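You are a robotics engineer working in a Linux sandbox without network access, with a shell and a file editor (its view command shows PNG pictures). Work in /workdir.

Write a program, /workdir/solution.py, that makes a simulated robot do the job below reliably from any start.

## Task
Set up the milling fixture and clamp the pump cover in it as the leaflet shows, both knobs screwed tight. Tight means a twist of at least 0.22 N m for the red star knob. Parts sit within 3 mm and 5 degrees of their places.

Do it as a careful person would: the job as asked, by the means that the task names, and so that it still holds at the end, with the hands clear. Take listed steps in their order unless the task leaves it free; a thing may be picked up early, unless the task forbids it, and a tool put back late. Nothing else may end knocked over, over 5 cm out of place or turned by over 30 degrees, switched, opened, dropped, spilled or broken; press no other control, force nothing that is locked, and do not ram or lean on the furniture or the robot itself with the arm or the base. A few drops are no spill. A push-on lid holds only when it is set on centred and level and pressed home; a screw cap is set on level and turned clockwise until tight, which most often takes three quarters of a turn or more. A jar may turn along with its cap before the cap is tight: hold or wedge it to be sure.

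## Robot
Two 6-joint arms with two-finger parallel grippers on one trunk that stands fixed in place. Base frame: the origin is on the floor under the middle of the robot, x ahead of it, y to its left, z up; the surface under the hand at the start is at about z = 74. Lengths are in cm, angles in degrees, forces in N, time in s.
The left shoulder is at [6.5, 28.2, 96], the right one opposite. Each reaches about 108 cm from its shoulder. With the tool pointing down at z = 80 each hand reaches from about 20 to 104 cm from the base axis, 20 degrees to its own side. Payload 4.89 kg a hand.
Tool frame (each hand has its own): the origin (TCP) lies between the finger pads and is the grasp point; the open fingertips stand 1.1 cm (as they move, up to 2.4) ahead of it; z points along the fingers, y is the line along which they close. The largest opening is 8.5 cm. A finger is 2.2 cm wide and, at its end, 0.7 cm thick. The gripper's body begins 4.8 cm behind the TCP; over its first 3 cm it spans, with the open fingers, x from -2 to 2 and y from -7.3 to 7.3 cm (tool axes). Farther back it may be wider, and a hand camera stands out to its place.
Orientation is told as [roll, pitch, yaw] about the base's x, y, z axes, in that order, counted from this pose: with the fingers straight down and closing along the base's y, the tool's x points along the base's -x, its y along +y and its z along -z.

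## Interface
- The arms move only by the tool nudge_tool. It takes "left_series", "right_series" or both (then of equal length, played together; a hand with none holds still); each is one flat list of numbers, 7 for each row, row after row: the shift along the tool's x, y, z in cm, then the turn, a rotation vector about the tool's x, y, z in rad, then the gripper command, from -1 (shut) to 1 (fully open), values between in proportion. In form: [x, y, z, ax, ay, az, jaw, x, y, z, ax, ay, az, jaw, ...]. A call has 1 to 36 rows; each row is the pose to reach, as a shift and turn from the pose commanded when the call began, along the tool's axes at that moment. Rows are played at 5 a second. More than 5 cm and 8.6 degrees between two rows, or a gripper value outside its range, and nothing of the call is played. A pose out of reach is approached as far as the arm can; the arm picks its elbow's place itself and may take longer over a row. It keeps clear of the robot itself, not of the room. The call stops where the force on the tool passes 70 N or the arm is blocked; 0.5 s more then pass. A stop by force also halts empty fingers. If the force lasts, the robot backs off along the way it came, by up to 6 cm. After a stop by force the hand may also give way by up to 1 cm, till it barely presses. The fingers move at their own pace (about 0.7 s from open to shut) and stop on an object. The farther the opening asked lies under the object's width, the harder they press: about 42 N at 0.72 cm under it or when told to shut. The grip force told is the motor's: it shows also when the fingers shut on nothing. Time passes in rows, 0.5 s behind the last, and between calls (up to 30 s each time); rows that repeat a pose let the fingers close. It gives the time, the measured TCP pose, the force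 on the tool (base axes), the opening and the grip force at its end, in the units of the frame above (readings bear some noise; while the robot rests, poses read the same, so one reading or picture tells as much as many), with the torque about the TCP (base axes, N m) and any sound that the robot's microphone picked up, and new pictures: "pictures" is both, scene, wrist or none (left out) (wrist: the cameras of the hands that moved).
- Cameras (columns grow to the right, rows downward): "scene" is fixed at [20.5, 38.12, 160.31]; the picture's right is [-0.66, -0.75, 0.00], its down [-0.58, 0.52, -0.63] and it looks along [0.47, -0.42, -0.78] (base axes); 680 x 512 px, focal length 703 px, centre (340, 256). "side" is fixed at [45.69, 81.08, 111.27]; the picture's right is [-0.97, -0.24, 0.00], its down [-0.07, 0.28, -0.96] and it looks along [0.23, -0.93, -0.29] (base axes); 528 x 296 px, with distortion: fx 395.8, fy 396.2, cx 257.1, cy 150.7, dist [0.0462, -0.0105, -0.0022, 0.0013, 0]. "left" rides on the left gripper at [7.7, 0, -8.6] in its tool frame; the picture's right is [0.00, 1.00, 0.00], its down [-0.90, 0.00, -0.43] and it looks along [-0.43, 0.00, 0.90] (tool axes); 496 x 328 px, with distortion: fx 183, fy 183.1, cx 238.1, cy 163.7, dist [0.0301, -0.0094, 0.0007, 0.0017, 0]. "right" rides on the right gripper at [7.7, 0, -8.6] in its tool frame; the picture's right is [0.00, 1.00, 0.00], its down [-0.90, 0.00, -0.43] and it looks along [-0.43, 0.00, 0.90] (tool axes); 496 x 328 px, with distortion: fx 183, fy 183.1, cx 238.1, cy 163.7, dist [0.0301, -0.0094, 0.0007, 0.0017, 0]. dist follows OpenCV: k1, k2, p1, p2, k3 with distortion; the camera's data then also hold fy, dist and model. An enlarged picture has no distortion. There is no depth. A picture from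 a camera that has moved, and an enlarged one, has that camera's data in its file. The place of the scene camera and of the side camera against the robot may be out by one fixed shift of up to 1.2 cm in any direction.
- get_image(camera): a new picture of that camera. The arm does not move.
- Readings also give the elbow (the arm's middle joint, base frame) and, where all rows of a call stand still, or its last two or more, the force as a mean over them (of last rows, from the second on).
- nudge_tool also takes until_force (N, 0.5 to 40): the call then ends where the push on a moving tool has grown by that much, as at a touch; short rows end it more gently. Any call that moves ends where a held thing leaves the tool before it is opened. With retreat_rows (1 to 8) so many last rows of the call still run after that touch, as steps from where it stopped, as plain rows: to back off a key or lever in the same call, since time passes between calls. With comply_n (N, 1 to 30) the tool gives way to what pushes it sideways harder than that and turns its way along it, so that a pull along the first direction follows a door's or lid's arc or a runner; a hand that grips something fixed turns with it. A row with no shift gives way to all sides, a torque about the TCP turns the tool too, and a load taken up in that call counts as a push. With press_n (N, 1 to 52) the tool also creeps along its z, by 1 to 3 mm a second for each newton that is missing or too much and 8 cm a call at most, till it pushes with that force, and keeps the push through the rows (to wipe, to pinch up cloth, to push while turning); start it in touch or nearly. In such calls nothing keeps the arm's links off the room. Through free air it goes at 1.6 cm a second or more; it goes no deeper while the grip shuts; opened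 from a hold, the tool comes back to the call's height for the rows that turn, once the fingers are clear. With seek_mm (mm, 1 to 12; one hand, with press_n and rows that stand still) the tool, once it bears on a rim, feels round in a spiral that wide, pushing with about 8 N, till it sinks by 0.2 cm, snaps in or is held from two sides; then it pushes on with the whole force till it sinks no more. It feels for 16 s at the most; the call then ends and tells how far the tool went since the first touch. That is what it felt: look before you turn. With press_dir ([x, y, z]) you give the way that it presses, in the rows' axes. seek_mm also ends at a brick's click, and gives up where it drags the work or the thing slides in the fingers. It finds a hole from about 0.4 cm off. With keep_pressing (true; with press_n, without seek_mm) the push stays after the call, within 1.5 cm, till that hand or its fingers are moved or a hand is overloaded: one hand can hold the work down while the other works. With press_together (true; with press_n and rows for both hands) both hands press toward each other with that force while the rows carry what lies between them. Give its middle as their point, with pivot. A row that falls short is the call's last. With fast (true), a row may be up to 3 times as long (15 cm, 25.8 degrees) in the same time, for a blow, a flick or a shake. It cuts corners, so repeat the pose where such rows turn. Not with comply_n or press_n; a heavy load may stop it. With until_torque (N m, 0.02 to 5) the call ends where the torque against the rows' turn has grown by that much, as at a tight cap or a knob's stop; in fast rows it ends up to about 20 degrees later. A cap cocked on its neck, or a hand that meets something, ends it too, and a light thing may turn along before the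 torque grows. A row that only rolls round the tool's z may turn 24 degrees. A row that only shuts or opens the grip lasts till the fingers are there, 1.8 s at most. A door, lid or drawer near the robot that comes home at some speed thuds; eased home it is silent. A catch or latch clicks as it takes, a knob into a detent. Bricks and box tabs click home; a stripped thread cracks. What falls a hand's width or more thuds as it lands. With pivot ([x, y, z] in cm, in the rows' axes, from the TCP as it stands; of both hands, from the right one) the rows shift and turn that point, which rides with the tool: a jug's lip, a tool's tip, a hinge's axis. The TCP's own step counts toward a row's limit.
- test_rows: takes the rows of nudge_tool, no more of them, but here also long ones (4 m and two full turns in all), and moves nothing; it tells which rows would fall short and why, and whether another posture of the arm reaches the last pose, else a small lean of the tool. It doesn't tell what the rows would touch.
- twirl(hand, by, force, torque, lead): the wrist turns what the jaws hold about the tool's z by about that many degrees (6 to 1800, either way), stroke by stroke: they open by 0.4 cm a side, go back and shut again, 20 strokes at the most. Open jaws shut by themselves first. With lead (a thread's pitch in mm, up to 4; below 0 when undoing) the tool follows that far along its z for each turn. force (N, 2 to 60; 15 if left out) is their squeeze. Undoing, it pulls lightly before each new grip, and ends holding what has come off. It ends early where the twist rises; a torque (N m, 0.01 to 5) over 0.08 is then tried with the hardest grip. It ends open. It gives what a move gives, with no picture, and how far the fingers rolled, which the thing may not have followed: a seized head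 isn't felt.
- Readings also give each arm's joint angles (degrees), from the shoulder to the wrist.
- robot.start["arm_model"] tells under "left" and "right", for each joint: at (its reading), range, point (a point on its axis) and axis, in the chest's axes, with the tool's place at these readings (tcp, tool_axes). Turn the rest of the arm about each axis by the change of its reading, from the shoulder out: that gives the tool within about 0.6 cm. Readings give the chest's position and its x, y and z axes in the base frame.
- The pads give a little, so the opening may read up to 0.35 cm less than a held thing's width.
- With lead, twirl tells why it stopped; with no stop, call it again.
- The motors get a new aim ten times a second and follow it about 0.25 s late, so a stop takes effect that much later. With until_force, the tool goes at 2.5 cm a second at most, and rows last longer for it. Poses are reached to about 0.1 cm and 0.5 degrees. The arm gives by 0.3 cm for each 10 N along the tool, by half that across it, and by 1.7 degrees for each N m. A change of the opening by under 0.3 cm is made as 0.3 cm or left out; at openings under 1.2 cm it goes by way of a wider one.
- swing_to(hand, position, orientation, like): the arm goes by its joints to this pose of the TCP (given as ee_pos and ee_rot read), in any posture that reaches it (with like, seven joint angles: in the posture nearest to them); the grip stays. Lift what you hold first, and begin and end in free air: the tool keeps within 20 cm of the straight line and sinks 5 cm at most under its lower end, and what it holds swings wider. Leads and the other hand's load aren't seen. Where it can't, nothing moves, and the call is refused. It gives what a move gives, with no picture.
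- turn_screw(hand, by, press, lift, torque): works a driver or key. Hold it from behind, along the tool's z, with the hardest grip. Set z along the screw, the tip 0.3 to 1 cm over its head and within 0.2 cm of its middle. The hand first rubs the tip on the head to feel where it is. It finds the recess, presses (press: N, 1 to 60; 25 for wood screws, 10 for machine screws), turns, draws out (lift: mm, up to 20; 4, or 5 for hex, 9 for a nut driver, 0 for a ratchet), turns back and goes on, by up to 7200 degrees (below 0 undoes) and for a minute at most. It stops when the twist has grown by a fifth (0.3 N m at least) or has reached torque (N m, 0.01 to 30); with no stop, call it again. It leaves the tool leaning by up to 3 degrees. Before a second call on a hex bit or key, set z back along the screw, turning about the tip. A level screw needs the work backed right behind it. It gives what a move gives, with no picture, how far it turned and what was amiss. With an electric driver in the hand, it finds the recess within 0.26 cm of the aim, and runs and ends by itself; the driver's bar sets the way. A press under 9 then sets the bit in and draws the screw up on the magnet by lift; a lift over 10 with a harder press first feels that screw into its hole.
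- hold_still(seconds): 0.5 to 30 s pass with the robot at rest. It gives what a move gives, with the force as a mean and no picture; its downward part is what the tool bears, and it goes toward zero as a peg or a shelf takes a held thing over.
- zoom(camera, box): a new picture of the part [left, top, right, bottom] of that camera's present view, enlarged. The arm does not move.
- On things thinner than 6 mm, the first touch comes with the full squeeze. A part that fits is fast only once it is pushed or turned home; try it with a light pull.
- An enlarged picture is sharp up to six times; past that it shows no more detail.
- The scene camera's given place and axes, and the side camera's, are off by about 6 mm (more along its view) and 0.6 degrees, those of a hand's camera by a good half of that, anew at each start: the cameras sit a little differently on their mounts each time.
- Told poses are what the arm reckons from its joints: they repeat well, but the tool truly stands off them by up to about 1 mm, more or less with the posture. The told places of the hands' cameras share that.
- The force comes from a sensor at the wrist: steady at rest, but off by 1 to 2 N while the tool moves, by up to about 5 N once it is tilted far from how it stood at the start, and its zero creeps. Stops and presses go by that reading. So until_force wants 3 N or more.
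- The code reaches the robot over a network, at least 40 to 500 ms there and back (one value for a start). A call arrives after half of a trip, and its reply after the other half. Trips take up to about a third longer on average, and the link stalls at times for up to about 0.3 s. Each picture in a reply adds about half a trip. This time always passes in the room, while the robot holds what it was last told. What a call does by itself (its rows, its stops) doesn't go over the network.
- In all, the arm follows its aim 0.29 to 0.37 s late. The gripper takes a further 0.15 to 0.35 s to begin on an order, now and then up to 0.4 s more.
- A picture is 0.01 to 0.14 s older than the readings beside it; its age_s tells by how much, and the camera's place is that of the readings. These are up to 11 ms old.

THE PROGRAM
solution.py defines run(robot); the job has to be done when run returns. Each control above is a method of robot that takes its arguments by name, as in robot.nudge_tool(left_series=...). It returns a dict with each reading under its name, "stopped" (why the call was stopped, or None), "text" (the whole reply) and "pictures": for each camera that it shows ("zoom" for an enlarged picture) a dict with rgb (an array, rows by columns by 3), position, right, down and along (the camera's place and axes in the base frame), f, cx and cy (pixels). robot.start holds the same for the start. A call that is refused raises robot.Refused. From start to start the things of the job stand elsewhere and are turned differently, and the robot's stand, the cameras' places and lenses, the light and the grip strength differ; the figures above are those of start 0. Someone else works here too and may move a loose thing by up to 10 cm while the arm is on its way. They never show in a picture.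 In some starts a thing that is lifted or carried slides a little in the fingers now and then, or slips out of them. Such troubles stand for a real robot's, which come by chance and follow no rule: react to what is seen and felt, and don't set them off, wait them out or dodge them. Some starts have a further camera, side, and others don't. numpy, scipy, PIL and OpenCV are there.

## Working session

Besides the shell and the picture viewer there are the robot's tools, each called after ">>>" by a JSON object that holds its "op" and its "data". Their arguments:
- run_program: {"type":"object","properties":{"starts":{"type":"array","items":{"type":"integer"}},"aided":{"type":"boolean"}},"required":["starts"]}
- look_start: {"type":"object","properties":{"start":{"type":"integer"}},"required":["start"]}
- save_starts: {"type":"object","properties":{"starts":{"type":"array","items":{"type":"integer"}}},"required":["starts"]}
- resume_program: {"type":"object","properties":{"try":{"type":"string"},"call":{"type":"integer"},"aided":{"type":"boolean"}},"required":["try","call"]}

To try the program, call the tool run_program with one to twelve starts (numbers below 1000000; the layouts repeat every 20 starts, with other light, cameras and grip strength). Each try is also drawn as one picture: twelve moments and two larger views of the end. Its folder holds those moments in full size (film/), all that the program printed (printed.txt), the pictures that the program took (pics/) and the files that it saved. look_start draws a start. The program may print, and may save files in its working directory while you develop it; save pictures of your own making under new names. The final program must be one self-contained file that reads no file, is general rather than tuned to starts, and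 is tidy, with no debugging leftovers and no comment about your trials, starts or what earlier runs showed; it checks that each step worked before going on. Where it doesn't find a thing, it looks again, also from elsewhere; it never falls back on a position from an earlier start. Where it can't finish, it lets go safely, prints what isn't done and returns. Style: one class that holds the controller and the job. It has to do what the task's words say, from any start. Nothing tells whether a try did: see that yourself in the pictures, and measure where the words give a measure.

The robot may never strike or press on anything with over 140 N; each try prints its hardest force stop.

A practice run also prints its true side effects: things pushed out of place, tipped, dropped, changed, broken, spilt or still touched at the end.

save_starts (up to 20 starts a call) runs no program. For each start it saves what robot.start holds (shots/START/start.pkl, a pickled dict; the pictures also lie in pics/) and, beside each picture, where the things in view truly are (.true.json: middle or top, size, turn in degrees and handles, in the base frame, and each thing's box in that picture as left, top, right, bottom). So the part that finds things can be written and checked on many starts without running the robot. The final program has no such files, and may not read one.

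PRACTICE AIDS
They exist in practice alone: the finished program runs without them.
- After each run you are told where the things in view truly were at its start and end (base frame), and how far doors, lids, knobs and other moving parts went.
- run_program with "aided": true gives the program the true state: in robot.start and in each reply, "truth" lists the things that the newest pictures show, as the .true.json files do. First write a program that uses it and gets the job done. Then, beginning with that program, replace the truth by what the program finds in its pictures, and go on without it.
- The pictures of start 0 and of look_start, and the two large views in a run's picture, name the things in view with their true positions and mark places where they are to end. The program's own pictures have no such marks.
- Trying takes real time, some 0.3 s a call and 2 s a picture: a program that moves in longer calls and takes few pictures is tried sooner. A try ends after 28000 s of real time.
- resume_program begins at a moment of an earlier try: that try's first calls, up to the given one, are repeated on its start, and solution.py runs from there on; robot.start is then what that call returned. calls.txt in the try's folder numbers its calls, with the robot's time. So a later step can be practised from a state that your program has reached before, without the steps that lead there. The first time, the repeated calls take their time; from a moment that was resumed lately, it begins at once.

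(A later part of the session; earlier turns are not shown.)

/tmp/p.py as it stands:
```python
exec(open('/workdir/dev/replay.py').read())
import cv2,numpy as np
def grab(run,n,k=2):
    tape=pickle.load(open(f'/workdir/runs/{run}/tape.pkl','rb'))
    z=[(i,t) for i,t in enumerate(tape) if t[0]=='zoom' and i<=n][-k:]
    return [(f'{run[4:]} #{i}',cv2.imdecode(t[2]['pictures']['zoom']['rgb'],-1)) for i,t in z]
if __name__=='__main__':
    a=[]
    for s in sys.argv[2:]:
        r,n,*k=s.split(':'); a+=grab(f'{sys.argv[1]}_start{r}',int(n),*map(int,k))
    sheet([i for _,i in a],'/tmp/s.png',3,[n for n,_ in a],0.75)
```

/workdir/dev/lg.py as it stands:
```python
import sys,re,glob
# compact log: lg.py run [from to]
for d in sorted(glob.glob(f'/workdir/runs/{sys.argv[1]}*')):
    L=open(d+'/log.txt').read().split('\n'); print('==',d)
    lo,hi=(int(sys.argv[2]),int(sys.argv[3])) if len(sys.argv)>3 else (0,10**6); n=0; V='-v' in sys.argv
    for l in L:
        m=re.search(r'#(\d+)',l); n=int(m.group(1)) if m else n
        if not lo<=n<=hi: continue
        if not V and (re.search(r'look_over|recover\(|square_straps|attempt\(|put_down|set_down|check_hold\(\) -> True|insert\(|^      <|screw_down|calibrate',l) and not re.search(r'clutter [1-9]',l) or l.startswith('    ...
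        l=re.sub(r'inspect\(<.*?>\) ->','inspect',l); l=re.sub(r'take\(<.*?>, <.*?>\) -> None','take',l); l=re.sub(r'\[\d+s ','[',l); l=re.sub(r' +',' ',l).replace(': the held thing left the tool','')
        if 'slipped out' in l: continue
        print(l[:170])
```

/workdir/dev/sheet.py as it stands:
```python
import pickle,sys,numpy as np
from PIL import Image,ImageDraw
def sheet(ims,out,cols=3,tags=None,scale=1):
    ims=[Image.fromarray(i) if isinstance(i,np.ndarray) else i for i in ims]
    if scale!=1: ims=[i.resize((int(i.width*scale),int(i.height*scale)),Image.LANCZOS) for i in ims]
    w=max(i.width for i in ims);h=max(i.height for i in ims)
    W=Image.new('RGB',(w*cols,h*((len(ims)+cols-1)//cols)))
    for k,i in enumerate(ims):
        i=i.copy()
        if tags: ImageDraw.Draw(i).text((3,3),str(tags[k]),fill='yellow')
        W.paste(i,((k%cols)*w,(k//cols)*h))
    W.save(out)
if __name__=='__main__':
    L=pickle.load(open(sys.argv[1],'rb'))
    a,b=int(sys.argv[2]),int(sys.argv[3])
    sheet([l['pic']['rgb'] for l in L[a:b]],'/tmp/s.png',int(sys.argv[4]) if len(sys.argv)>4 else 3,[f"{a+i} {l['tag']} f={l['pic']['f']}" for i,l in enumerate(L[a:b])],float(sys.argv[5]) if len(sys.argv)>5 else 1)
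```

```bash
cd /workdir && cat dev/replay.py; grep -v SNAP runs/021_start62/log.txt | sed -n '1,400p' | cut -c1-200 | tail -120
```

```text
# usage: exec; J,P = replay('012_start5', 126) -> job state when call 127 is about to be made
import pickle,io,contextlib as _cl,sys
sys.path.insert(0,'/workdir/dev')
from sheet import sheet
def load_code(run=None):
    src=open(f'/workdir/runs/{run}/solution.py').read() if run else ''.join(open(f).read() for f in sorted(__import__('glob').glob('/workdir/src/[a-f]_*.py')))+open('/workdir/dev/tail.py').read()
    exec(compile(src,'sol','exec'),globals())
def replay(run,upto,quiet=True):
    tape=pickle.load(open(f'/workdir/runs/{run}/tape.pkl','rb'))
    P=_Proxy(None,tape,upto); J=FixtureJob(P); J.views=[]; P.job=J; P.base=0; P.until=99
    if len(tape[0])>3:
        _,S,st=tape[0][3]; _restore(J,pickle.load(open(S[0],'rb'))[S[1]]); J.state=_unstrip(st)
    old=J.view_of
    def vo(pic):
        v=old(pic); v.rgb=pic['rgb']; v.n=P.n; J.views.append(v); del J.views[:-12]; return v
    J.view_of=vo
    try:
        with _cl.redirect_stdout(io.StringIO() if quiet else sys.stdout): J.run()
    except SystemExit as e: print(e)
    return J,P
def draw(view,items,k=1):
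    im=cv2.resize(view.rgb,None,fx=k,fy=k,interpolation=cv2.INTER_CUBIC).copy()
    for kind,pose,*c in items:
        for p in outline(view,kind,pose).pixels: cv2.circle(im,tuple(int(v) for v in ((p+.5)*k-.5)*16),10,c[0] if c else (255,0,255),-1,cv2.LINE_AA,4)
    return im
def pics(run,ns,out='/tmp/s.png',cols=3,scale=1):
    tape=pickle.load(open(f'/workdir/runs/{run}/tape.pkl','rb'))
    z=[(n,cv2.imdecode(t[2]['pictures']['zoom']['rgb'],-1)) for n,t in enumerate(tape) if t[0]=='zoom' and n in ns and not isinstance(t[2],str)]
    sheet([i for _,i in z],out,cols,[n for n,_ in z],scale)
      #211 {'until_force': 7} rows 9 pos [52.82, -0.23, 76.41] F [-0.5, 0.0, 1.2] Tz -0.01 w 6.05  
  [533s #212 r] take(<pump cover [52.87 -0.26 74.94] tilt 0 yaw -2 q 0.86>, <grip fit at [52.87 -0.26 76.39] lean 0 yaw -2 pitch 0 w 5.0 cost 0.3>) -> None <grip fit at [52.87 -0.26 76.39] lean 0 yaw 
      #213 {} rows 18 pos [67.54, 0.07, 85.2] F [-0.6, 0.1, 0.9] Tz 0.0 w 0.0 STRESS row 12: the held thing left the tool 
Trying again: the pump cover slipped out of the fingers.
[540s #213 r] recover(pump cover (middle)) ...
[544s #215 r] square_straps() ...
  [547s #217 r] on_seat(pump cover (middle), 0) -> None 
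  [559s #220 l] look_over([67.54  0.07 85.2 ]) -> ns clutter 0
[559s #220 l] comb(pump cover) ...
  [578s #223 r] look_over([67.52 -0.02 77.38]) -> ns clutter 0
  [620s #226 l] look_over([60.88  2.39 81.21]) -> ns clutter 29
  [620s #227 l] inspect(<pump cover [60.88  2.39 81.21] tilt 90 yaw -90 q 0.75>) -> None 
Trying again: the pump cover is no longer where it was.
[620s #227 l] recover(pump cover (middle)) ...
[630s #229 l] square_straps() ...
  [632s #231 l] look_over([60.88  2.39 81.21]) -> ns clutter 28
[632s #231 l] comb(pump cover) ...
  [648s #234 r] look_over([67.52 -0.02 77.38]) -> ns clutter 0
  [689s #237 l] look_over([60.88  2.1  81.21]) -> ns clutter 29
  [689s #238 l] inspect(<pump cover [60.88  2.1  81.21] tilt 90 yaw -90 q 0.73>) -> None 
Trying again: the pump cover is no longer where it was.
[689s #238 l] recover(pump cover (middle)) ...
[698s #240 l] square_straps() ...
  [700s #242 l] look_over([60.88  2.1  81.21]) -> ns clutter 29
[700s #242 l] comb(pump cover) ...
  [713s #245 r] look_over([67.52 -0.02 77.38]) -> ns clutter 0
  [746s #247 r] look_over([60.92 -5.03 80.44]) -> ns clutter 25
  [746s #248 r] inspect(<pump cover [60.92 -5.03 80.44] tilt 90 yaw 91 q 0.69>) -> None 
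Trying again: the pump cover is no longer where it was.
[746s #248 r] recover(pump cover (middle)) ...
[753s #250 r] square_straps() ...
  [755s #252 r] look_over([60.92 -5.03 80.44]) -> ns clutter 25
[755s #252 r] comb(pump cover) ...
  [767s #255 l] look_over([67.57  0.02 77.46]) -> ns clutter 0
  [801s #257 l] look_over([67.99 12.56 75.69]) -> ns clutter 0
  [801s #258 l] inspect(<pump cover [67.99 12.56 75.69] tilt 7 yaw -177 q 0.77>) -> None 
Trying again: the pump cover is no longer where it was.
[801s #258 l] recover(pump cover (middle)) ...
[811s #260 l] square_straps() ...
  [814s #262 l] look_over([67.99 12.56 75.69]) -> ns clutter 0
[814s #262 l] comb(pump cover) ...
  [828s #265 r] look_over([67.52 -0.02 77.38]) -> ns clutter 0
  [870s #268 l] look_over([60.84  1.48 81.16]) -> ns clutter 31
  [870s #269 l] inspect(<pump cover [60.84  1.48 81.16] tilt 90 yaw 90 q 0.76>) -> None 
Trying again: the pump cover is no longer where it was.
[870s #269 l] recover(pump cover (middle)) ...
[878s #271 l] square_straps() ...
  [880s #273 l] look_over([60.84  1.48 81.16]) -> ns clutter 31
[880s #273 l] comb(pump cover) ...
  [893s #276 r] look_over([67.52 -0.02 77.38]) -> ns clutter 0
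  [934s #279 l] look_over([67.94 12.76 74.94]) -> ns clutter 0
  [934s #280 l] inspect(<pump cover [67.94 12.76 74.94] tilt 1 yaw 179 q 0.79>) -> None 
Trying again: the pump cover is no longer where it was.
[934s #280 l] recover(pump cover (middle)) ...
[945s #282 l] square_straps() ...
  [947s #284 l] look_over([67.94 12.76 74.94]) -> ns clutter 0
[947s #284 l] comb(pump cover) ...
  [964s #287 r] look_over([67.52 -0.02 77.38]) -> ns clutter 0
  [997s #289 r] look_over([ 67.95 -12.72  74.91]) -> ns clutter 0
  [997s #290 r] inspect(<pump cover [ 67.95 -12.72  74.91] tilt 1 yaw 1 q 0.79>) -> <pump cover [ 68.02 -13.25  76.09] tilt 8 yaw -1 q 0.60> 
[997s #290 r] attempt(pump cover (middle), <pump cover [ 68.02 -13.25  76.09] tilt 8 yaw -1 q 0.60>) ...
  [1018s #294 r] look_over([ 68.02 -13.25  76.09]) -> ns clutter 0
  [1018s #295 r] inspect(<pump cover [ 68.02 -13.25  76.09] tilt 8 yaw -1 q 0.60>) -> <pump cover [ 68.33 -13.38  75.16] tilt 5 yaw -0 q 0.66> 
[1018s #295 r] drag(<pump cover [ 68.33 -13.38  75.16] tilt 5 yaw -0 q 0.66>) ...
      #298 {'until_force': 3.5} rows 14 pos [68.39, -16.2, 77.99] F [-1.2, -0.4, 1.0] Tz 0.01 w 0.0  
      #299 {'press_n': 5, 'until_force': 18} rows 13 pos [69.34, -18.49, 76.58] F [-1.4, 0.1, 0.6] Tz 0.01 w 0.0  
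[1040s #300 r] recover(pump cover (middle)) ...
[1044s #302 r] square_straps() ...
  [1049s #304 r] look_over([ 68.33 -13.38  75.16]) -> ns clutter 0
  [1049s #305 r] inspect(<pump cover [ 68.33 -13.38  75.16] tilt 5 yaw -0 q 0.66>) -> <pump cover [ 68.35 -13.39  75.16] tilt 5 yaw -0 q 0.65> 
[1049s #305 r] attempt(pump cover (middle), <pump cover [ 68.35 -13.39  75.16] tilt 5 yaw -0 q 0.65>) ...
  [1068s #309 r] look_over([ 68.35 -13.39  75.16]) -> ns clutter 0
  [1068s #310 r] inspect(<pump cover [ 68.35 -13.39  75.16] tilt 5 yaw -0 q 0.65>) -> <pump cover [ 68.33 -13.38  75.16] tilt 5 yaw -0 q 0.67> 
[1068s #310 r] drag(<pump cover [ 68.33 -13.38  75.16] tilt 5 yaw -0 q 0.67>) ...
      #313 {'until_force': 3.5} rows 14 pos [68.3, -16.18, 77.89] F [-1.0, -0.5, 0.5] Tz 0.01 w 0.0  
      #314 {'press_n': 5, 'until_force': 18} rows 13 pos [69.28, -18.53, 76.44] F [-1.3, -0.4, 0.9] Tz 0.01 w 0.0  
[1089s #315 r] recover(pump cover (middle)) ...
[1093s #317 r] square_straps() ...
  [1097s #319 r] look_over([ 68.33 -13.38  75.16]) -> ns clutter 0
  [1097s #320 r] inspect(<pump cover [ 68.33 -13.38  75.16] tilt 5 yaw -0 q 0.67>) -> <pump cover [ 68.33 -13.39  75.15] tilt 5 yaw -0 q 0.65> 
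[1097s #320 r] attempt(pump cover (middle), <pump cover [ 68.33 -13.39  75.15] tilt 5 yaw -0 q 0.65>) ...
  [1118s #324 r] look_over([ 68.33 -13.39  75.15]) -> ns clutter 0
  [1118s #325 r] inspect(<pump cover [ 68.33 -13.39  75.15] tilt 5 yaw -0 q 0.65>) -> <pump cover [ 68.34 -13.38  75.15] tilt 5 yaw -0 q 0.67> 
[1118s #325 r] drag(<pump cover [ 68.34 -13.38  75.15] tilt 5 yaw -0 q 0.67>) ...
      #328 {'until_force': 3.5} rows 14 pos [68.35, -16.21, 77.91] F [-1.3, -0.5, 0.8] Tz 0.02 w 0.0  
      #329 {'press_n': 5, 'until_force': 18} rows 13 pos [69.23, -18.57, 76.59] F [-1.4, -0.1, 0.6] Tz 0.02 w 0.0  
[1139s #330 r] recover(pump cover (middle)) ...
[1144s #332 r] square_straps() ...
  [1148s #334 r] look_over([ 68.34 -13.38  75.15]) -> ns clutter 0
  [1148s #335 r] inspect(<pump cover [ 68.34 -13.38  75.15] tilt 5 yaw -0 q 0.67>) -> <pump cover [ 68.33 -13.38  75.16] tilt 5 yaw -0 q 0.67> 
[1148s #335 r] attempt(pump cover (middle), <pump cover [ 68.33 -13.38  75.16] tilt 5 yaw -0 q 0.67>) ...
  [1169s #339 r] look_over([ 68.33 -13.38  75.16]) -> ns clutter 0
  [1169s #340 r] inspect(<pump cover [ 68.33 -13.38  75.16] tilt 5 yaw -0 q 0.67>) -> <pump cover [ 68.33 -13.37  75.15] tilt 5 yaw -0 q 0.66> 
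[1169s #340 r] drag(<pump cover [ 68.33 -13.37  75.15] tilt 5 yaw -0 q 0.66>) ...
      #343 {'until_force': 3.5} rows 14 pos [66.92, -16.15, 78.04] F [-1.3, 0.0, 1.2] Tz 0.02 w 0.0  
      #344 {'press_n': 5, 'until_force': 18} rows 13 pos [67.88, -18.5, 76.64] F [-1.2, 0.2, 0.6] Tz 0.02 w 0.0  
[1193s #345 r] recover(pump cover (middle)) ...
[1197s #347 r] square_straps() ...
  [1202s #349 r] look_over([ 68.33 -13.37  75.15]) -> ns clutter 0
  [1202s #350 r] inspect(<pump cover [ 68.33 -13.37  75.15] tilt 5 yaw -0 q 0.66>) -> <pump cover [ 68.33 -13.38  75.15] tilt 5 yaw -0 q 0.66> 
[1202s #350 r] attempt(pump cover (middle), <pump cover [ 68.33 -13.38  75.15] tilt 5 yaw -0 q 0.66>) ...
  [1225s #354 r] look_over([ 68.33 -13.38  75.15]) -> ns clutter 0
  [1225s #355 r] inspect(<pump cover [ 68.33 -13.38  75.15] tilt 5 yaw -0 q 0.66>) -> <pump cover [ 68.34 -13.39  75.15] tilt 5 yaw -0 q 0.67> 
[1225s #355 r] drag(<pump cover [ 68.34 -13.39  75.15] tilt 5 yaw -0 q 0.67>) ...
      #358 {'until_force': 3.5} rows 14 pos [66.96, -16.22, 78.06] F [-1.1, -0.3, 0.7] Tz 0.01 w 0.0  
      #359 {'press_n': 5, 'until_force': 18} rows 13 pos [67.93, -18.46, 76.46] F [-1.4, -0.3, 0.6] Tz 0.01 w 0.0  
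[1246s #360 r] recover(pump cover (middle)) ...
[1250s #362 r] square_straps() ...
  [1254s #364 r] look_over([ 68.34 -13.39  75.15]) -> ns clutter 0
  [1254s #365 r] inspect(<pump cover [ 68.34 -13.39  75.15] tilt 5 yaw -0 q 0.67>) -> <pump cover [ 68.33 -13.39  75.15] tilt 5 yaw -0 q 0.66> 
[1254s #365 r] attempt(pump cover (middle), <pump cover [ 68.33 -13.39  75.15] tilt 5 yaw -0 q 0.66>) ...
  [1276s #369 r] look_over([ 68.33 -13.39  75.15]) -> ns clutter 0
  [1276s #370 r] inspect(<pump cover [ 68.33 -13.39  75.15] tilt 5 yaw -0 q 0.66>) -> <pump cover [ 68.34 -13.39  75.14] tilt 5 yaw -0 q 0.67> 
[1276s #370 r] drag(<pump cover [ 68.34 -13.39  75.14] tilt 5 yaw -0 q 0.67>) ...
      #373 {'until_force': 3.5} rows 14 pos [66.94, -16.22, 78.06] F [-1.6, 0.2, 0.5] Tz 0.02 w 0.0  
      #374 {'press_n': 5, 'until_force': 18} rows 13 pos [67.95, -18.48, 76.41] F [-1.6, 0.1, 0.2] Tz 0.0 w 0.0  
[1298s #375 r] recover(pump cover (middle)) ...
[1303s #377 r] square_straps() ...
Stopped: time up
END t 1302.6 calls 377 cpu 852
```

```bash
cd /workdir && for s in 60 61 62 63 64 65 66 67 68 69 70 71; do echo == $s; grep -E "STRESS|left the tool" runs/021_start$s/log.txt | cut -c1-140; done; ls runs/021_start61 runs/021_start61/film
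```

```text
== 60
      #143 {} rows 18 pos [72.5, 16.82, 83.84] F [0.0, 0.7, 0.7] Tz 0.02 w 0.0 STRESS row 14: the held thing left the tool 
      #156 {} rows 28 pos [75.16, -1.8, 89.07] F [0.4, 0.7, 0.1] Tz 0.01 w 0.0 STRESS row 16: the held thing left the tool 
      #207 {} rows 23 pos [64.15, 6.39, 83.71] F [0.4, 0.5, -0.1] Tz 0.0 w 0.0 STRESS row 6: the held thing left the tool 
== 61
      #83 {} rows 26 pos [76.4, 23.36, 83.6] F [0.1, 0.9, 0.2] Tz 0.0 w 0.0 stopped in row 4 (left hand): the held thing left the tool; the 
      #148 {} rows 18 pos [77.32, 11.84, 83.48] F [0.5, 0.5, -0.3] Tz 0.0 w 0.0 stopped in row 4 (left hand): the held thing left the tool; 
      #192 {} rows 17 pos [62.72, 0.16, 87.14] F [-0.5, 0.0, -0.9] Tz -0.01 w 0.0 STRESS row 10: the held thing left the tool 
== 62
      #84 {} rows 18 pos [76.77, -9.89, 83.34] F [0.1, -0.1, 0.6] Tz -0.01 w 0.0 stopped in row 6 (right hand): the held thing left the tool
      #117 {} rows 19 pos [66.37, -23.32, 82.5] F [0.3, 0.4, 0.2] Tz -0.04 w 0.0 stopped in row 5 (right hand): the held thing left the tool
      #213 {} rows 18 pos [67.54, 0.07, 85.2] F [-0.6, 0.1, 0.9] Tz 0.0 w 0.0 STRESS row 12: the held thing left the tool 
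== 63
      #129 {} rows 23 pos [57.5, -0.19, 87.09] F [-1.0, 0.3, 0.4] Tz -0.01 w 0.0 STRESS row 15: the held thing left the tool 
      #164 {} rows 24 pos [61.89, -6.07, 87.12] F [-0.6, -0.2, 0.1] Tz 0.01 w 0.0 STRESS row 12: the held thing left the tool 
== 64
      #129 {} rows 20 pos [57.67, 0.0, 87.18] F [0.0, -0.8, 0.4] Tz -0.02 w 0.0 STRESS row 12: the held thing left the tool 
      #182 {} rows 19 pos [53.54, 8.88, 89.02] F [-0.6, 0.2, -0.8] Tz -0.03 w 0.0 STRESS row 5: the held thing left the tool 
      #213 {} rows 18 pos [57.39, 11.68, 83.87] F [0.3, 0.2, -0.5] Tz -0.01 w 0.0 STRESS row 12: the held thing left the tool 
== 65
      #68 {} rows 17 pos [75.2, 17.43, 88.73] F [-0.4, 0.4, 0.8] Tz 0.0 w 0.0 stopped in row 8 (left hand): the held thing left the tool; th
      #149 {} rows 23 pos [72.51, 5.03, 85.11] F [-0.1, 0.1, 1.0] Tz 0.02 w 0.0 STRESS row 17: the held thing left the tool 
== 66
      #128 {} rows 32 pos [69.3, 2.69, 87.01] F [0.3, -0.3, 0.8] Tz -0.02 w 0.0 STRESS row 19: the held thing left the tool 
      #150 {} rows 21 pos [72.47, -0.03, 87.44] F [0.4, 0.1, 1.2] Tz 0.01 w 0.0 STRESS row 14: the held thing left the tool 
== 67
      #68 {} rows 20 pos [74.51, 9.84, 83.42] F [0.2, 0.7, -0.2] Tz -0.01 w 0.0 stopped in row 5 (left hand): the held thing left the tool; 
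      #83 {} rows 36 pos [73.0, 10.0, 82.51] F [0.3, 0.6, 2.0] Tz -0.06 w 0.0 stopped in row 5 (left hand): the held thing left the tool; th
      #229 {} rows 25 pos [62.49, -9.8, 85.09] F [-0.1, 0.3, 0.0] Tz 0.0 w 0.0 STRESS row 20: the held thing left the tool 
== 68
      #132 {} rows 18 pos [70.87, -4.18, 87.04] F [-0.2, 1.2, -0.1] Tz -0.04 w 0.0 STRESS row 9: the held thing left the tool 
      #193 {} rows 15 pos [68.13, -4.35, 87.07] F [-0.8, -0.3, -0.4] Tz 0.02 w 0.0 STRESS row 10: the held thing left the tool 
      #206 {} rows 15 pos [72.4, -3.83, 85.34] F [-0.6, 0.0, 0.4] Tz 0.02 w 0.0 STRESS row 11: the held thing left the tool 
== 69
      #111 {} rows 23 pos [58.92, 20.02, 82.48] F [-1.9, -0.3, 0.7] Tz -0.04 w 0.0 stopped in row 6 (left hand): the held thing left the too
      #126 {} rows 36 pos [40.51, 16.09, 82.25] F [2.7, -1.6, -0.3] Tz -0.31 w 0.0 stopped in row 33 (left hand): the held thing left the to
      #225 {} rows 25 pos [52.6, -5.04, 87.41] F [-1.2, -0.2, 0.4] Tz 0.0 w 0.0 STRESS row 18: the held thing left the tool 
      #260 {} rows 28 pos [52.58, -4.96, 87.38] F [-0.8, 0.0, 0.8] Tz 0.0 w 0.0 STRESS row 20: the held thing left the tool 
== 70
      #195 {} rows 17 pos [63.67, 13.53, 83.71] F [0.4, 0.4, -0.3] Tz -0.01 w 0.0 STRESS row 7: the held thing left the tool 
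      #228 {} rows 20 pos [60.98, 13.95, 90.26] F [0.6, 0.8, -0.4] Tz -0.01 w 0.0 STRESS row 9: the held thing left the tool 
      #258 {} rows 21 pos [62.57, -11.76, 86.37] F [0.4, 0.2, 0.4] Tz 0.02 w 0.0 STRESS row 14: the held thing left the tool 
== 71
      #136 {} rows 19 pos [57.54, 0.08, 85.19] F [0.2, -0.7, -0.1] Tz -0.02 w 0.0 STRESS row 14: the held thing left the tool 
      #186 {} rows 27 pos [54.74, -28.4, 81.56] F [0.0, -0.6, -0.3] Tz 0.0 w 0.0 STRESS row 3: the held thing left the tool 
      #199 {} rows 27 pos [56.6, -9.26, 87.1] F [0.4, -0.6, 0.0] Tz 0.0 w 0.0 STRESS row 14: the held thing left the tool 
      #212 {} rows 18 pos [57.59, -2.91, 87.45] F [0.2, -0.7, 0.2] Tz -0.01 w 0.0 STRESS row 9: the held thing left the tool 
runs/021_start61:
calls.txt
film
film.png
log.txt
pics
printed.txt
snaps.pkl
solution.py
tape.pkl

runs/021_start61/film:
00_0s.png
01_29s.png
02_72s.png
03_117s.png
04_193s.png
05_249s.png
06_354s.png
07_448s.png
08_725s.png
09_903s.png
10_1182s.png
11_1315s.png
```

```bash
cd /workdir && for d in runs/01[234]* runs/021*; do awk -v d=${d#runs/} '/take\(/{k=$0; sub(/.*take\(</,"",k); sub(/ tilt.*/,"",k)} /left the too/ && !/STRESS/{m=$0; sub(/.*rows /,"",m); sub(/ F .*stopped in/,"",m); sub(/\(.*/,"",m); print d, k, "|", m}' $d/log.txt 2>/dev/null; done
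```

```text
013_start17 rest pad [55.08  5.13 75.6 ] | 18 pos [66.33, 5.36, 87.28] row 13 
013_start17 small pin [79.62  9.98 76.39] | 16 pos [78.33, 8.59, 83.47] row 5 
013_start17 heel post [56.54 17.31 76.41] | 19 pos [62.92, 14.04, 83.69] row 10 
013_start17 strap [ 73.71 -40.04  74.72] | 33 pos [72.31, -30.4, 82.01] row 9 
013_start27 large pin [47.68 18.06 76.42] | 23 pos [49.67, 14.45, 83.5] row 6 
013_start27 large pin [47.67 17.99 76.41] | 24 pos [48.74, 15.96, 83.4] row 5 
013_start27 large pin [47.59 18.13 76.42] | 24 pos [53.59, 7.08, 83.46] row 10 
013_start30 large pin [56.5  32.67 76.33] | 25 pos [56.85, 30.21, 83.36] row 5 
013_start30 small pin [53.87 -4.32 76.33] | 18 pos [55.18, -4.05, 83.23] row 5 
013_start34 washer [ 62.71 -14.04  74.51] | 17 pos [57.29, -8.54, 86.13] row 9 
013_start34 washer [ 60.6  -11.43  75.26] | 29 pos [60.84, -13.22, 82.31] row 5 
014_start17 rest pad [55.08  5.14 75.57] | 19 pos [60.93, 5.21, 83.43] row 8 
014_start52 rest pad [45.9   3.07 75.47] | 20 pos [47.44, 2.86, 83.29] row 5 
014_start52 rest pad [ 49.62 -31.22  75.48] | 19 pos [50.28, -31.11, 82.41] row 5 
021_start61 rest pad [76.85 24.37 75.67] | 26 pos [76.4, 23.36, 83.6] row 4 
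021_start61 large pin [78.47 12.6  76.49] | 18 pos [77.32, 11.84, 83.48] row 4 
021_start62 rest pad [ 79.09 -11.02  75.55] | 18 pos [76.77, -9.89, 83.34] row 6 
021_start62 rest pad [ 66.14 -23.85  75.24] | 19 pos [66.37, -23.32, 82.5] row 5 
021_start65 rest pad [77.28 22.84 75.58] | 17 pos [75.2, 17.43, 88.73] row 8 
021_start67 rest pad [76.   11.75 75.61] | 20 pos [74.51, 9.84, 83.42] row 5 
021_start67 rest pad [74.15 10.32 75.29] | 36 pos [73.0, 10.0, 82.51] row 5 
021_start69 rest pad [59.   20.06 75.24] | 23 pos [58.92, 20.02, 82.48] row 6 
021_start69 rest pad [53.27 14.79 75.26] | 36 pos [40.51, 16.09, 82.25] row 33 
```

```bash
cd /workdir && python3 /tmp/p.py 021 61:197:1 61:201:1 62:220:1 63:171:1 63:190:1 64:222:1 65:157:1 66:158:1 67:236:1 68:213:1 69:267:1 70:266:1
```

```text
(no output)
```

View /tmp/s.png

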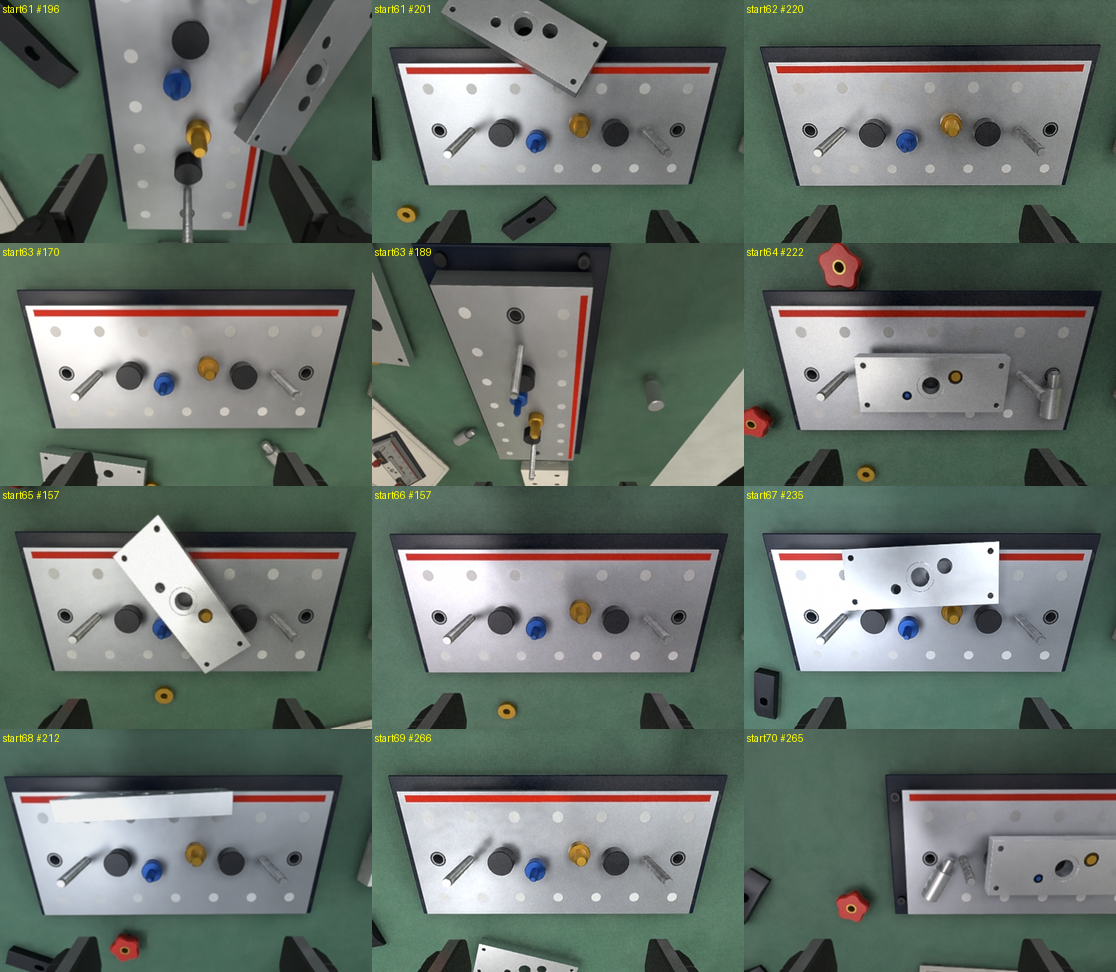

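```bash
cd /workdir && python3 dev/lg.py 021_start61 192 260 | head -40; python3 dev/lg.py 021_start63 164 230| head -40;  python3 dev/lg.py 021_start65 149 240| grep -v '^ <' | head -30; python3 dev/lg.py 021_start66 128 240| head -50
```

```text
== /workdir/runs/021_start61
 #192 {} rows 17 pos [62.72, 0.16, 87.14] F [-0.5, 0.0, -0.9] Tz -0.01 w 0.0 STRESS row 10 
 [#196 r] on_seat(pump cover (middle), 0) -> None 
[#196 r] SNAP 197 pump cover (middle)
 [#199 l] look_over([62.72 0.16 87.14]) -> ns clutter 12
[#199 l] comb(pump cover) ...
 [#201 l] look_over([62.47 0.09 77.46]) -> ns clutter 14
 [#204 l] inspect None 
Trying again: the pump cover is no longer where it was.
[#206 l] SNAP 207 pump cover (middle)
[#208 l] comb(pump cover) ...
 [#210 l] look_over([62.47 0.09 77.46]) -> ns clutter 14
 [#213 l] inspect None 
Trying again: the pump cover is no longer where it was.
[#215 l] SNAP 216 pump cover (middle)
[#217 l] comb(pump cover) ...
 [#219 l] look_over([62.47 0.09 77.46]) -> ns clutter 14
 [#222 l] inspect None 
Trying again: the pump cover is no longer where it was.
[#224 l] SNAP 225 pump cover (middle)
[#226 l] comb(pump cover) ...
 [#228 l] look_over([62.47 0.09 77.46]) -> ns clutter 15
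 [#231 l] inspect <pump cover [62.93 13.48 75.03] tilt 176 yaw -0 q 0.63> 
[#232 r] SNAP 233 pump cover (middle)
 [#236 l] inspect <pump cover [62.92 13.47 75.04] tilt 176 yaw -0 q 0.65> 
[#236 l] drag(<pump cover [62.92 13.47 75.04] tilt 176 yaw -0 q 0.65>) ...
 #240 {'press_n': 5, 'until_force': 18} rows 13 pos [63.85, 18.48, 76.42] F [-2.0, -1.2, 4.2] Tz -0.01 w 0.0 
[#243 l] SNAP 244 pump cover (middle)
 [#246 l] inspect <pump cover [62.94 13.49 75.04] tilt 176 yaw -0 q 0.64> 
[#247 r] SNAP 248 pump cover (middle)
 [#251 l] inspect <pump cover [62.91 13.49 75.06] tilt 176 yaw -0 q 0.65> 
[#251 l] drag(<pump cover [62.91 13.49 75.06] tilt 176 yaw -0 q 0.65>) ...
 #255 {'press_n': 5, 'until_force': 18} rows 13 pos [63.92, 18.51, 76.42] F [-2.2, -2.6, 5.5] Tz 0.01 w 0.0 
[#258 l] SNAP 259 pump cover (middle)
== /workdir/runs/021_start63
 #164 {} rows 24 pos [61.89, -6.07, 87.12] F [-0.6, -0.2, 0.1] Tz 0.01 w 0.0 STRESS row 12 
[#166 r] SNAP 168 pump cover (middle)
 [#168 r] look_over([61.89 -6.07 87.12]) -> ns clutter 9
[#168 r] comb(pump cover) ...
 [#174 l] inspect None 
Trying again: the pump cover is no longer where it was.
[#176 l] SNAP 178 pump cover (middle)
 [#180 l] look_over([31.13 4.72 76.09]) -> ns clutter 152
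[#180 l] comb(pump cover) ...
 [#186 r] inspect <pump cover [ 53.71 -13.34 84.67] tilt 89 yaw 133 q 0.57> 
Trying again: the pump cover is not as it was seen before.
[#191 r] SNAP 193 pump cover (middle)
 [#194 r] inspect None 
Trying again: the pump cover is no longer where it was.
[#196 r] SNAP 198 pump cover (middle)
[#198 r] comb(pump cover) ...
 [#204 l] inspect None 
Trying again: the pump cover is no longer where it was.
[#206 l] SNAP 208 pump cover (middle)
[#208 l] comb(pump cover) ...
 [#214 r] inspect None 
Trying again: the pump cover is no longer where it was.
[#216 r] SNAP 218 pump cover (middle)
[#218 r] comb(pump cover) ...
 [#223 r] inspect None 
Trying again: the pump cover is no longer where it was.
[#225 r] SNAP 227 pump cover (middle)
[#227 r] comb(pump cover) ...
== /workdir/runs/021_start65
 #149 {} rows 23 pos [72.51, 5.03, 85.11] F [-0.1, 0.1, 1.0] Tz 0.02 w 0.0 STRESS row 17 
 [#153 l] on_seat(pump cover (middle), 0) -> None 
[#153 l] SNAP 154 pump cover (middle)
 [#155 l] look_over([72.51 5.03 85.11]) -> ns clutter 1
[#155 l] comb(pump cover) ...
 [#157 l] look_over([72.5 5.04 77.4 ]) -> ns clutter 1
 [#161 r] inspect None 
Trying again: the pump cover is no longer where it was.
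[#163 r] SNAP 164 pump cover (middle)
[#165 r] comb(pump cover) ...
 [#168 l] look_over([72.57 4.92 77.49]) -> ns clutter 1
 [#191 r] survey() -> None 
 [#212 l] survey(70, 24) -> None 
 [#233 r] survey(-70, 24) -> None 
Stopped: NOT FOUND pump cover
END t 787.1 calls 233 cpu 414

== /workdir/runs/021_start66
 #128 {} rows 32 pos [69.3, 2.69, 87.01] F [0.3, -0.3, 0.8] Tz -0.02 w 0.0 STRESS row 19 
[#130 l] SNAP 131 pump cover (middle)
 [#132 l] look_over([69.3 2.69 87.01]) -> ns clutter 10
[#132 l] comb(pump cover) ...
 [#138 r] inspect None 
Trying again: the pump cover is no longer where it was.
[#140 r] SNAP 141 pump cover (middle)
 [#144 l] inspect <pump cover [63.12 9.38 77.09] tilt 21 yaw 0 q 0.76> 
 [#149 l] take <grip fit at [62.6 9.37 78.44] lean 21 yaw 0 pitch 0 w 5.0 cost 0.6>
 #150 {} rows 21 pos [72.47, -0.03, 87.44] F [0.4, 0.1, 1.2] Tz 0.01 w 0.0 STRESS row 14 
 [#154 l] on_seat(pump cover (middle), 0) -> None 
[#154 l] SNAP 156 pump cover (middle)
[#157 r] comb(pump cover) ...
 [#163 l] inspect <pump cover [73.13 13.44 74.96] tilt 0 yaw -0 q 0.67> 
Trying again: the fingers did not get hold of the pump cover.
[#170 l] SNAP 172 pump cover (middle)
 [#173 l] inspect <pump cover [73.12 13.43 74.95] tilt 0 yaw -0 q 0.65> 
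[#174 r] SNAP 176 pump cover (middle)
 [#178 l] inspect <pump cover [73.15 13.45 74.96] tilt 0 yaw -0 q 0.65> 
[#178 l] drag(<pump cover [73.15 13.45 74.96] tilt 0 yaw -0 q 0.65>) ...
 #182 {'press_n': 5, 'until_force': 18} rows 13 pos [74.13, 18.49, 76.86] F [0.8, -0.6, 0.8] Tz -0.01 w 0.0 
[#185 l] SNAP 187 pump cover (middle)
 [#188 l] inspect <pump cover [73.12 13.44 74.96] tilt 0 yaw -0 q 0.66> 
[#189 r] SNAP 191 pump cover (middle)
 [#193 l] inspect <pump cover [73.12 13.44 74.97] tilt 0 yaw -0 q 0.66> 
[#193 l] drag(<pump cover [73.12 13.44 74.97] tilt 0 yaw -0 q 0.66>) ...
 #197 {'press_n': 5, 'until_force': 18} rows 13 pos [74.1, 18.56, 76.56] F [1.2, -1.1, 0.4] Tz 0.0 w 0.0 
[#200 l] SNAP 202 pump cover (middle)
 [#203 l] inspect <pump cover [73.11 13.45 74.97] tilt 0 yaw -0 q 0.65> 
[#204 r] SNAP 206 pump cover (middle)
 [#208 l] inspect <pump cover [73.09 13.42 74.98] tilt 0 yaw -0 q 0.66> 
[#208 l] drag(<pump cover [73.09 13.42 74.98] tilt 0 yaw -0 q 0.66>) ...
 #212 {'press_n': 5, 'until_force': 18} rows 13 pos [74.01, 18.59, 76.8] F [0.6, -1.4, 0.4] Tz 0.0 w 0.0 
[#215 l] SNAP 217 pump cover (middle)
 [#218 l] inspect <pump cover [73.11 13.42 74.98] tilt 0 yaw -0 q 0.65> 
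[#219 r] SNAP 221 pump cover (middle)
 [#223 l] inspect <pump cover [73.09 13.42 74.97] tilt 0 yaw -0 q 0.65> 
[#223 l] drag(<pump cover [73.09 13.42 74.97] tilt 0 yaw -0 q 0.65>) ...
 #227 {'press_n': 5, 'until_force': 18} rows 13 pos [74.01, 18.52, 76.93] F [0.4, -1.2, 1.2] Tz 0.0 w 0.0 
[#230 l] SNAP 232 pump cover (middle)
 [#233 l] inspect <pump cover [73.12 13.41 74.97] tilt 0 yaw -0 q 0.65> 
[#234 r] SNAP 236 pump cover (middle)
 [#238 l] inspect <pump cover [73.11 13.43 74.97] tilt 0 yaw -0 q 0.66> 
[#238 l] drag(<pump cover [73.11 13.43 74.97] tilt 0 yaw -0 q 0.66>) ...
```

```bash
cd /workdir && python3 dev/lg.py 021_start67 229 250 | head -20; python3 dev/lg.py 021_start68 132 280| head -60;  python3 dev/lg.py 021_start69 225 290| grep -v '^ <' | head -30; python3 dev/lg.py 021_start71 136 260| head -50;  python3 dev/lg.py 021_start64 213 235| head -20;  python3 dev/lg.py 021_start70 258 300| head -30
```

```text
== /workdir/runs/021_start67
 #229 {} rows 25 pos [62.49, -9.8, 85.09] F [-0.1, 0.3, 0.0] Tz 0.0 w 0.0 STRESS row 20 
 [#233 r] on_seat(pump cover (middle), 0) -> None 
[#233 r] SNAP 234 pump cover (middle)
[#235 r] comb(pump cover) ...
 [#240 r] inspect <pump cover [66.42 -5.54 76.12] tilt 0 yaw -90 q 0.79> 
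[#241 l] SNAP 242 pump cover (middle)
 [#245 r] inspect <pump cover [66.44 -5.54 76.12] tilt 0 yaw -90 q 0.79> 
[#245 r] drag(<pump cover [66.44 -5.54 76.12] tilt 0 yaw -90 q 0.79>) ...
Trying again: the hands cannot get at the pump cover.
[#247 r] SNAP 248 pump cover (middle)
 [#250 r] inspect <pump cover [66.45 -5.54 76.12] tilt 0 yaw -90 q 0.79> 
== /workdir/runs/021_start68
 #132 {} rows 18 pos [70.87, -4.18, 87.04] F [-0.2, 1.2, -0.1] Tz -0.04 w 0.0 STRESS row 9 
 [#136 l] on_seat(pump cover (middle), 0) -> None 
[#136 l] SNAP 137 pump cover (middle)
 [#142 r] inspect <pump cover [63.15 -4.2 75.64] tilt 16 yaw -90 q 0.84> 
[#143 l] SNAP 144 pump cover (middle)
 [#147 r] inspect <pump cover [63.14 -4.2 75.66] tilt 16 yaw -90 q 0.83> 
[#147 r] drag(<pump cover [63.14 -4.2 75.66] tilt 16 yaw -90 q 0.83>) ...
 #151 {'press_n': 5, 'until_force': 18} rows 13 pos [62.99, -6.6, 78.95] F [-1.3, 2.7, 4.2] Tz 0.03 w 0.0 
[#154 r] SNAP 155 pump cover (middle)
 [#157 r] inspect <pump cover [63.11 -6.6 75.7 ] tilt 17 yaw -90 q 0.83> 
[#158 l] SNAP 159 pump cover (middle)
 [#162 r] inspect <pump cover [63.1 -6.62 75.66] tilt 17 yaw -90 q 0.83> 
[#162 r] drag(<pump cover [63.1 -6.62 75.66] tilt 17 yaw -90 q 0.83>) ...
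 #166 {'press_n': 5, 'until_force': 18} rows 13 pos [60.62, -6.6, 78.07] F [0.6, -0.1, -0.1] Tz 0.01 w 0.0 
[#169 r] SNAP 170 pump cover (middle)
 [#172 r] inspect <pump cover [62.13 -6.56 74.92] tilt 0 yaw -89 q 0.82> 
[#173 l] SNAP 174 pump cover (middle)
 [#177 r] inspect <pump cover [62.16 -6.58 74.92] tilt 0 yaw -89 q 0.81> 
[#177 r] drag(<pump cover [62.16 -6.58 74.92] tilt 0 yaw -89 q 0.81>) ...
 #181 {'press_n': 5, 'until_force': 18} rows 13 pos [59.81, -6.61, 77.95] F [2.9, -0.4, 3.1] Tz 0.01 w 0.0 
[#184 r] SNAP 185 pump cover (middle)
 [#187 r] inspect <pump cover [59.85 -6.56 74.91] tilt 0 yaw -89 q 0.80> 
 [#192 r] take <grip fit at [59.83 -5.36 76.36] lean 0 yaw 91 pitch 0 w 5.0 cost 1.2>
 #193 {} rows 15 pos [68.13, -4.35, 87.07] F [-0.8, -0.3, -0.4] Tz 0.02 w 0.0 STRESS row 10 
[#195 r] SNAP 197 pump cover (middle)
 [#200 r] inspect <pump cover [60.32 -6.07 74.91] tilt 0 yaw -88 q 0.81> 
 [#205 r] take <grip fit at [60.28 -4.87 76.56] lean 0 yaw 92 pitch 0 w 5.0 cost 1.6>
 #206 {} rows 15 pos [72.4, -3.83, 85.34] F [-0.6, 0.0, 0.4] Tz 0.02 w 0.0 STRESS row 11 
 [#210 r] on_seat(pump cover (middle), 0) -> None 
[#210 r] SNAP 213 pump cover (middle)
[#212 r] comb(pump cover) ...
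 [#218 l] inspect None 
Trying again: the pump cover is no longer where it was.
[#220 l] SNAP 223 pump cover (middle)
[#222 l] comb(pump cover) ...
 [#229 l] inspect None 
Trying again: the pump cover is no longer where it was.
[#231 l] SNAP 234 pump cover (middle)
[#233 l] comb(pump cover) ...
Trying again: the pump cover is no longer where it was.
[#240 r] SNAP 243 pump cover (middle)
[#242 r] comb(pump cover) ...
 [#247 r] inspect None 
Trying again: the pump cover is no longer where it was.
[#249 r] SNAP 252 pump cover (middle)
[#251 r] comb(pump cover) ...
 [#257 l] inspect None 
Trying again: the pump cover is no longer where it was.
[#259 l] SNAP 262 pump cover (middle)
[#261 l] comb(pump cover) ...
 [#267 r] inspect <pump cover [ 68.63 -18.5 84.7 ] tilt 90 yaw 169 q 0.56> 
Trying again: the pump cover is not as it was seen before.
[#272 r] SNAP 275 pump cover (middle)
 [#275 r] inspect <pump cover [ 70.96 -20.04 78.69] tilt 91 yaw -180 q 0.57> 
Trying again: the pump cover is not as it was seen before.
[#280 r] SNAP 283 pump cover (middle)
== /workdir/runs/021_start69
 #225 {} rows 25 pos [52.6, -5.04, 87.41] F [-1.2, -0.2, 0.4] Tz 0.0 w 0.0 STRESS row 18 
 [#229 r] on_seat(pump cover (middle), 0) -> None 
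[#229 r] SNAP 230 pump cover (middle)
[#231 r] comb(pump cover) ...
 [#236 r] inspect <pump cover [47.85 -4.79 78.27] tilt 0 yaw -85 q 0.75> 
 [#241 r] take <grip move at [47.96 -5.97 80.52] lean 0 yaw 95 pitch 0 w 5.0 cost 6.7>
[#251 r] SNAP 252 pump cover (middle)
 [#254 r] inspect <pump cover [ 60.04 -42.02 74.82] tilt 1 yaw 166 q 0.89> 
 [#259 r] take <grip fit at [ 60.04 -42.01 76.27] lean 1 yaw -14 pitch 0 w 5.0 cost 0.2>
 #260 {} rows 28 pos [52.58, -4.96, 87.38] F [-0.8, 0.0, 0.8] Tz 0.0 w 0.0 STRESS row 20 
 [#264 r] on_seat(pump cover (middle), 0) -> None 
[#264 r] SNAP 266 pump cover (middle)
[#266 r] comb(pump cover) ...
 [#271 r] inspect None 
Trying again: the pump cover is no longer where it was.
[#273 r] SNAP 275 pump cover (middle)
[#275 r] comb(pump cover) ...
 [#280 r] inspect None 
Trying again: the pump cover is no longer where it was.
[#282 r] SNAP 284 pump cover (middle)
[#284 r] comb(pump cover) ...
 [#289 r] inspect None 
Trying again: the pump cover is no longer where it was.
== /workdir/runs/021_start71
 #136 {} rows 19 pos [57.54, 0.08, 85.19] F [0.2, -0.7, -0.1] Tz -0.02 w 0.0 STRESS row 14 
 [#140 l] on_seat(pump cover (middle), 0) -> None 
[#140 l] SNAP 141 pump cover (middle)
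[#142 l] comb(pump cover) ...
 [#148 r] inspect None 
Trying again: the pump cover is no longer where it was.
[#150 r] SNAP 151 pump cover (middle)
[#152 r] comb(pump cover) ...
 [#157 r] inspect None 
Trying again: the pump cover is no longer where it was.
[#159 r] SNAP 160 pump cover (middle)
 [#162 r] inspect <pump cover [43.72 -0.9 74.86] tilt 0 yaw -87 q 0.88> 
 [#167 r] take <grip move at [43.47 4.63 76.3 ] lean 0 yaw 93 pitch 0 w 5.0 cost 7.3>
[#177 r] SNAP 178 pump cover (middle)
 [#180 r] inspect <pump cover [ 54.12 -35.95 74.82] tilt 0 yaw 171 q 0.88> 
 [#185 r] take <grip fit at [ 54.12 -35.95 76.27] lean 0 yaw -9 pitch 0 w 5.0 cost 0.2>
 #186 {} rows 27 pos [54.74, -28.4, 81.56] F [0.0, -0.6, -0.3] Tz 0.0 w 0.0 STRESS row 3 
[#188 r] SNAP 190 pump cover (middle)
 [#193 r] inspect <pump cover [ 54.2 -35.39 74.8 ] tilt 0 yaw 173 q 0.88> 
 [#198 r] take <grip fit at [ 54.2 -35.39 76.25] lean 0 yaw -7 pitch 0 w 5.0 cost 0.2>
 #199 {} rows 27 pos [56.6, -9.26, 87.1] F [0.4, -0.6, 0.0] Tz 0.0 w 0.0 STRESS row 14 
[#201 r] SNAP 204 pump cover (middle)
 [#206 r] inspect <pump cover [ 57.4 -17.09 77.16] tilt 20 yaw -109 q 0.82> 
 [#211 r] take <grip fit at [ 57.04 -18.67 78.13] lean 20 yaw 71 pitch 0 w 5.0 cost 1.0>
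 #212 {} rows 18 pos [57.59, -2.91, 87.45] F [0.2, -0.7, 0.2] Tz -0.01 w 0.0 STRESS row 9 
 [#216 r] on_seat(pump cover (middle), 0) -> None 
[#216 r] SNAP 220 pump cover (middle)
[#218 r] comb(pump cover) ...
 [#222 r] look_over([50.78 -4.44 83.9 ]) -> ns clutter 13
 [#223 r] inspect None 
Trying again: the pump cover is no longer where it was.
[#225 r] SNAP 229 pump cover (middle)
 [#227 r] look_over([50.78 -4.44 83.9 ]) -> ns clutter 13
[#227 r] comb(pump cover) ...
 [#231 r] look_over([50.79 -4.36 83.96]) -> ns clutter 12
 [#232 r] inspect None 
Trying again: the pump cover is no longer where it was.
[#234 r] SNAP 238 pump cover (middle)
 [#236 r] look_over([50.79 -4.36 83.96]) -> ns clutter 12
[#236 r] comb(pump cover) ...
 [#241 r] inspect <pump cover [ 57.93 -13.39 75.65] tilt 3 yaw 180 q 0.67> 
[#242 l] SNAP 246 pump cover (middle)
 [#246 r] inspect <pump cover [ 57.96 -13.4 75.65] tilt 3 yaw 180 q 0.67> 
[#246 r] drag(<pump cover [ 57.96 -13.4 75.65] tilt 3 yaw 180 q 0.67>) ...
 #250 {'press_n': 5, 'until_force': 18} rows 13 pos [59.02, -18.52, 76.46] F [0.0, -0.3, 0.4] Tz 0.0 w 0.0 
[#253 r] SNAP 257 pump cover (middle)
 [#256 r] inspect <pump cover [ 57.94 -13.42 75.65] tilt 3 yaw 180 q 0.68> 
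[#257 l] SNAP 261 pump cover (middle)
== /workdir/runs/021_start64
 #213 {} rows 18 pos [57.39, 11.68, 83.87] F [0.3, 0.2, -0.5] Tz -0.01 w 0.0 STRESS row 12 
 [#217 l] on_seat(heel post (left), 0) -> None 
[#217 l] SNAP 220 heel post (left)
[#219 l] comb(heel post) ...
 [#226 l] inspect <heel post [63.15 11.86 76.19] tilt 90 yaw 89 q 0.76> 
[#227 r] SNAP 230 heel post (left)
 [#231 l] inspect <heel post [63.18 11.89 76.19] tilt 90 yaw 90 q 0.75> 
[#231 l] drag(<heel post [63.18 11.89 76.19] tilt 90 yaw 90 q 0.75>) ...
Trying again: the hands cannot get at the heel post.
[#233 l] SNAP 236 heel post (left)
== /workdir/runs/021_start70
 #258 {} rows 21 pos [62.57, -11.76, 86.37] F [0.4, 0.2, 0.4] Tz 0.02 w 0.0 STRESS row 14 
 [#262 l] on_seat(heel post (right), 0) -> None 
[#262 l] SNAP 265 heel post (right)
[#265 r] comb(heel post) ...
 [#270 r] inspect <heel post [ 64.24 -10.89 78.38] tilt 90 yaw -26 q 0.63> 
 [#275 r] take <grip turn at [ 66.1 -11.87 80.08] lean 55 yaw -28 pitch -35 w 1.8 cost 4.2>
[#285 r] SNAP 288 heel post (right)
 [#288 l] look_over([69.11 2.66 74.84]) -> ns clutter 1
 [#289 l] inspect <heel post [68.23 3.09 76.05] tilt 90 yaw -86 q 0.76> 
[#290 r] SNAP 293 heel post (right)
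 [#294 l] inspect <heel post [68.26 2.95 76.05] tilt 90 yaw -84 q 0.76> 
[#294 l] drag(<heel post [68.26 2.95 76.05] tilt 90 yaw -84 q 0.76>) ...
Trying again: the hands cannot get at the heel post.
[#296 l] SNAP 299 heel post (right)
 [#299 l] inspect <heel post [68.25 2.79 76.05] tilt 90 yaw -83 q 0.75> 
[#300 r] SNAP 303 heel post (right)
```

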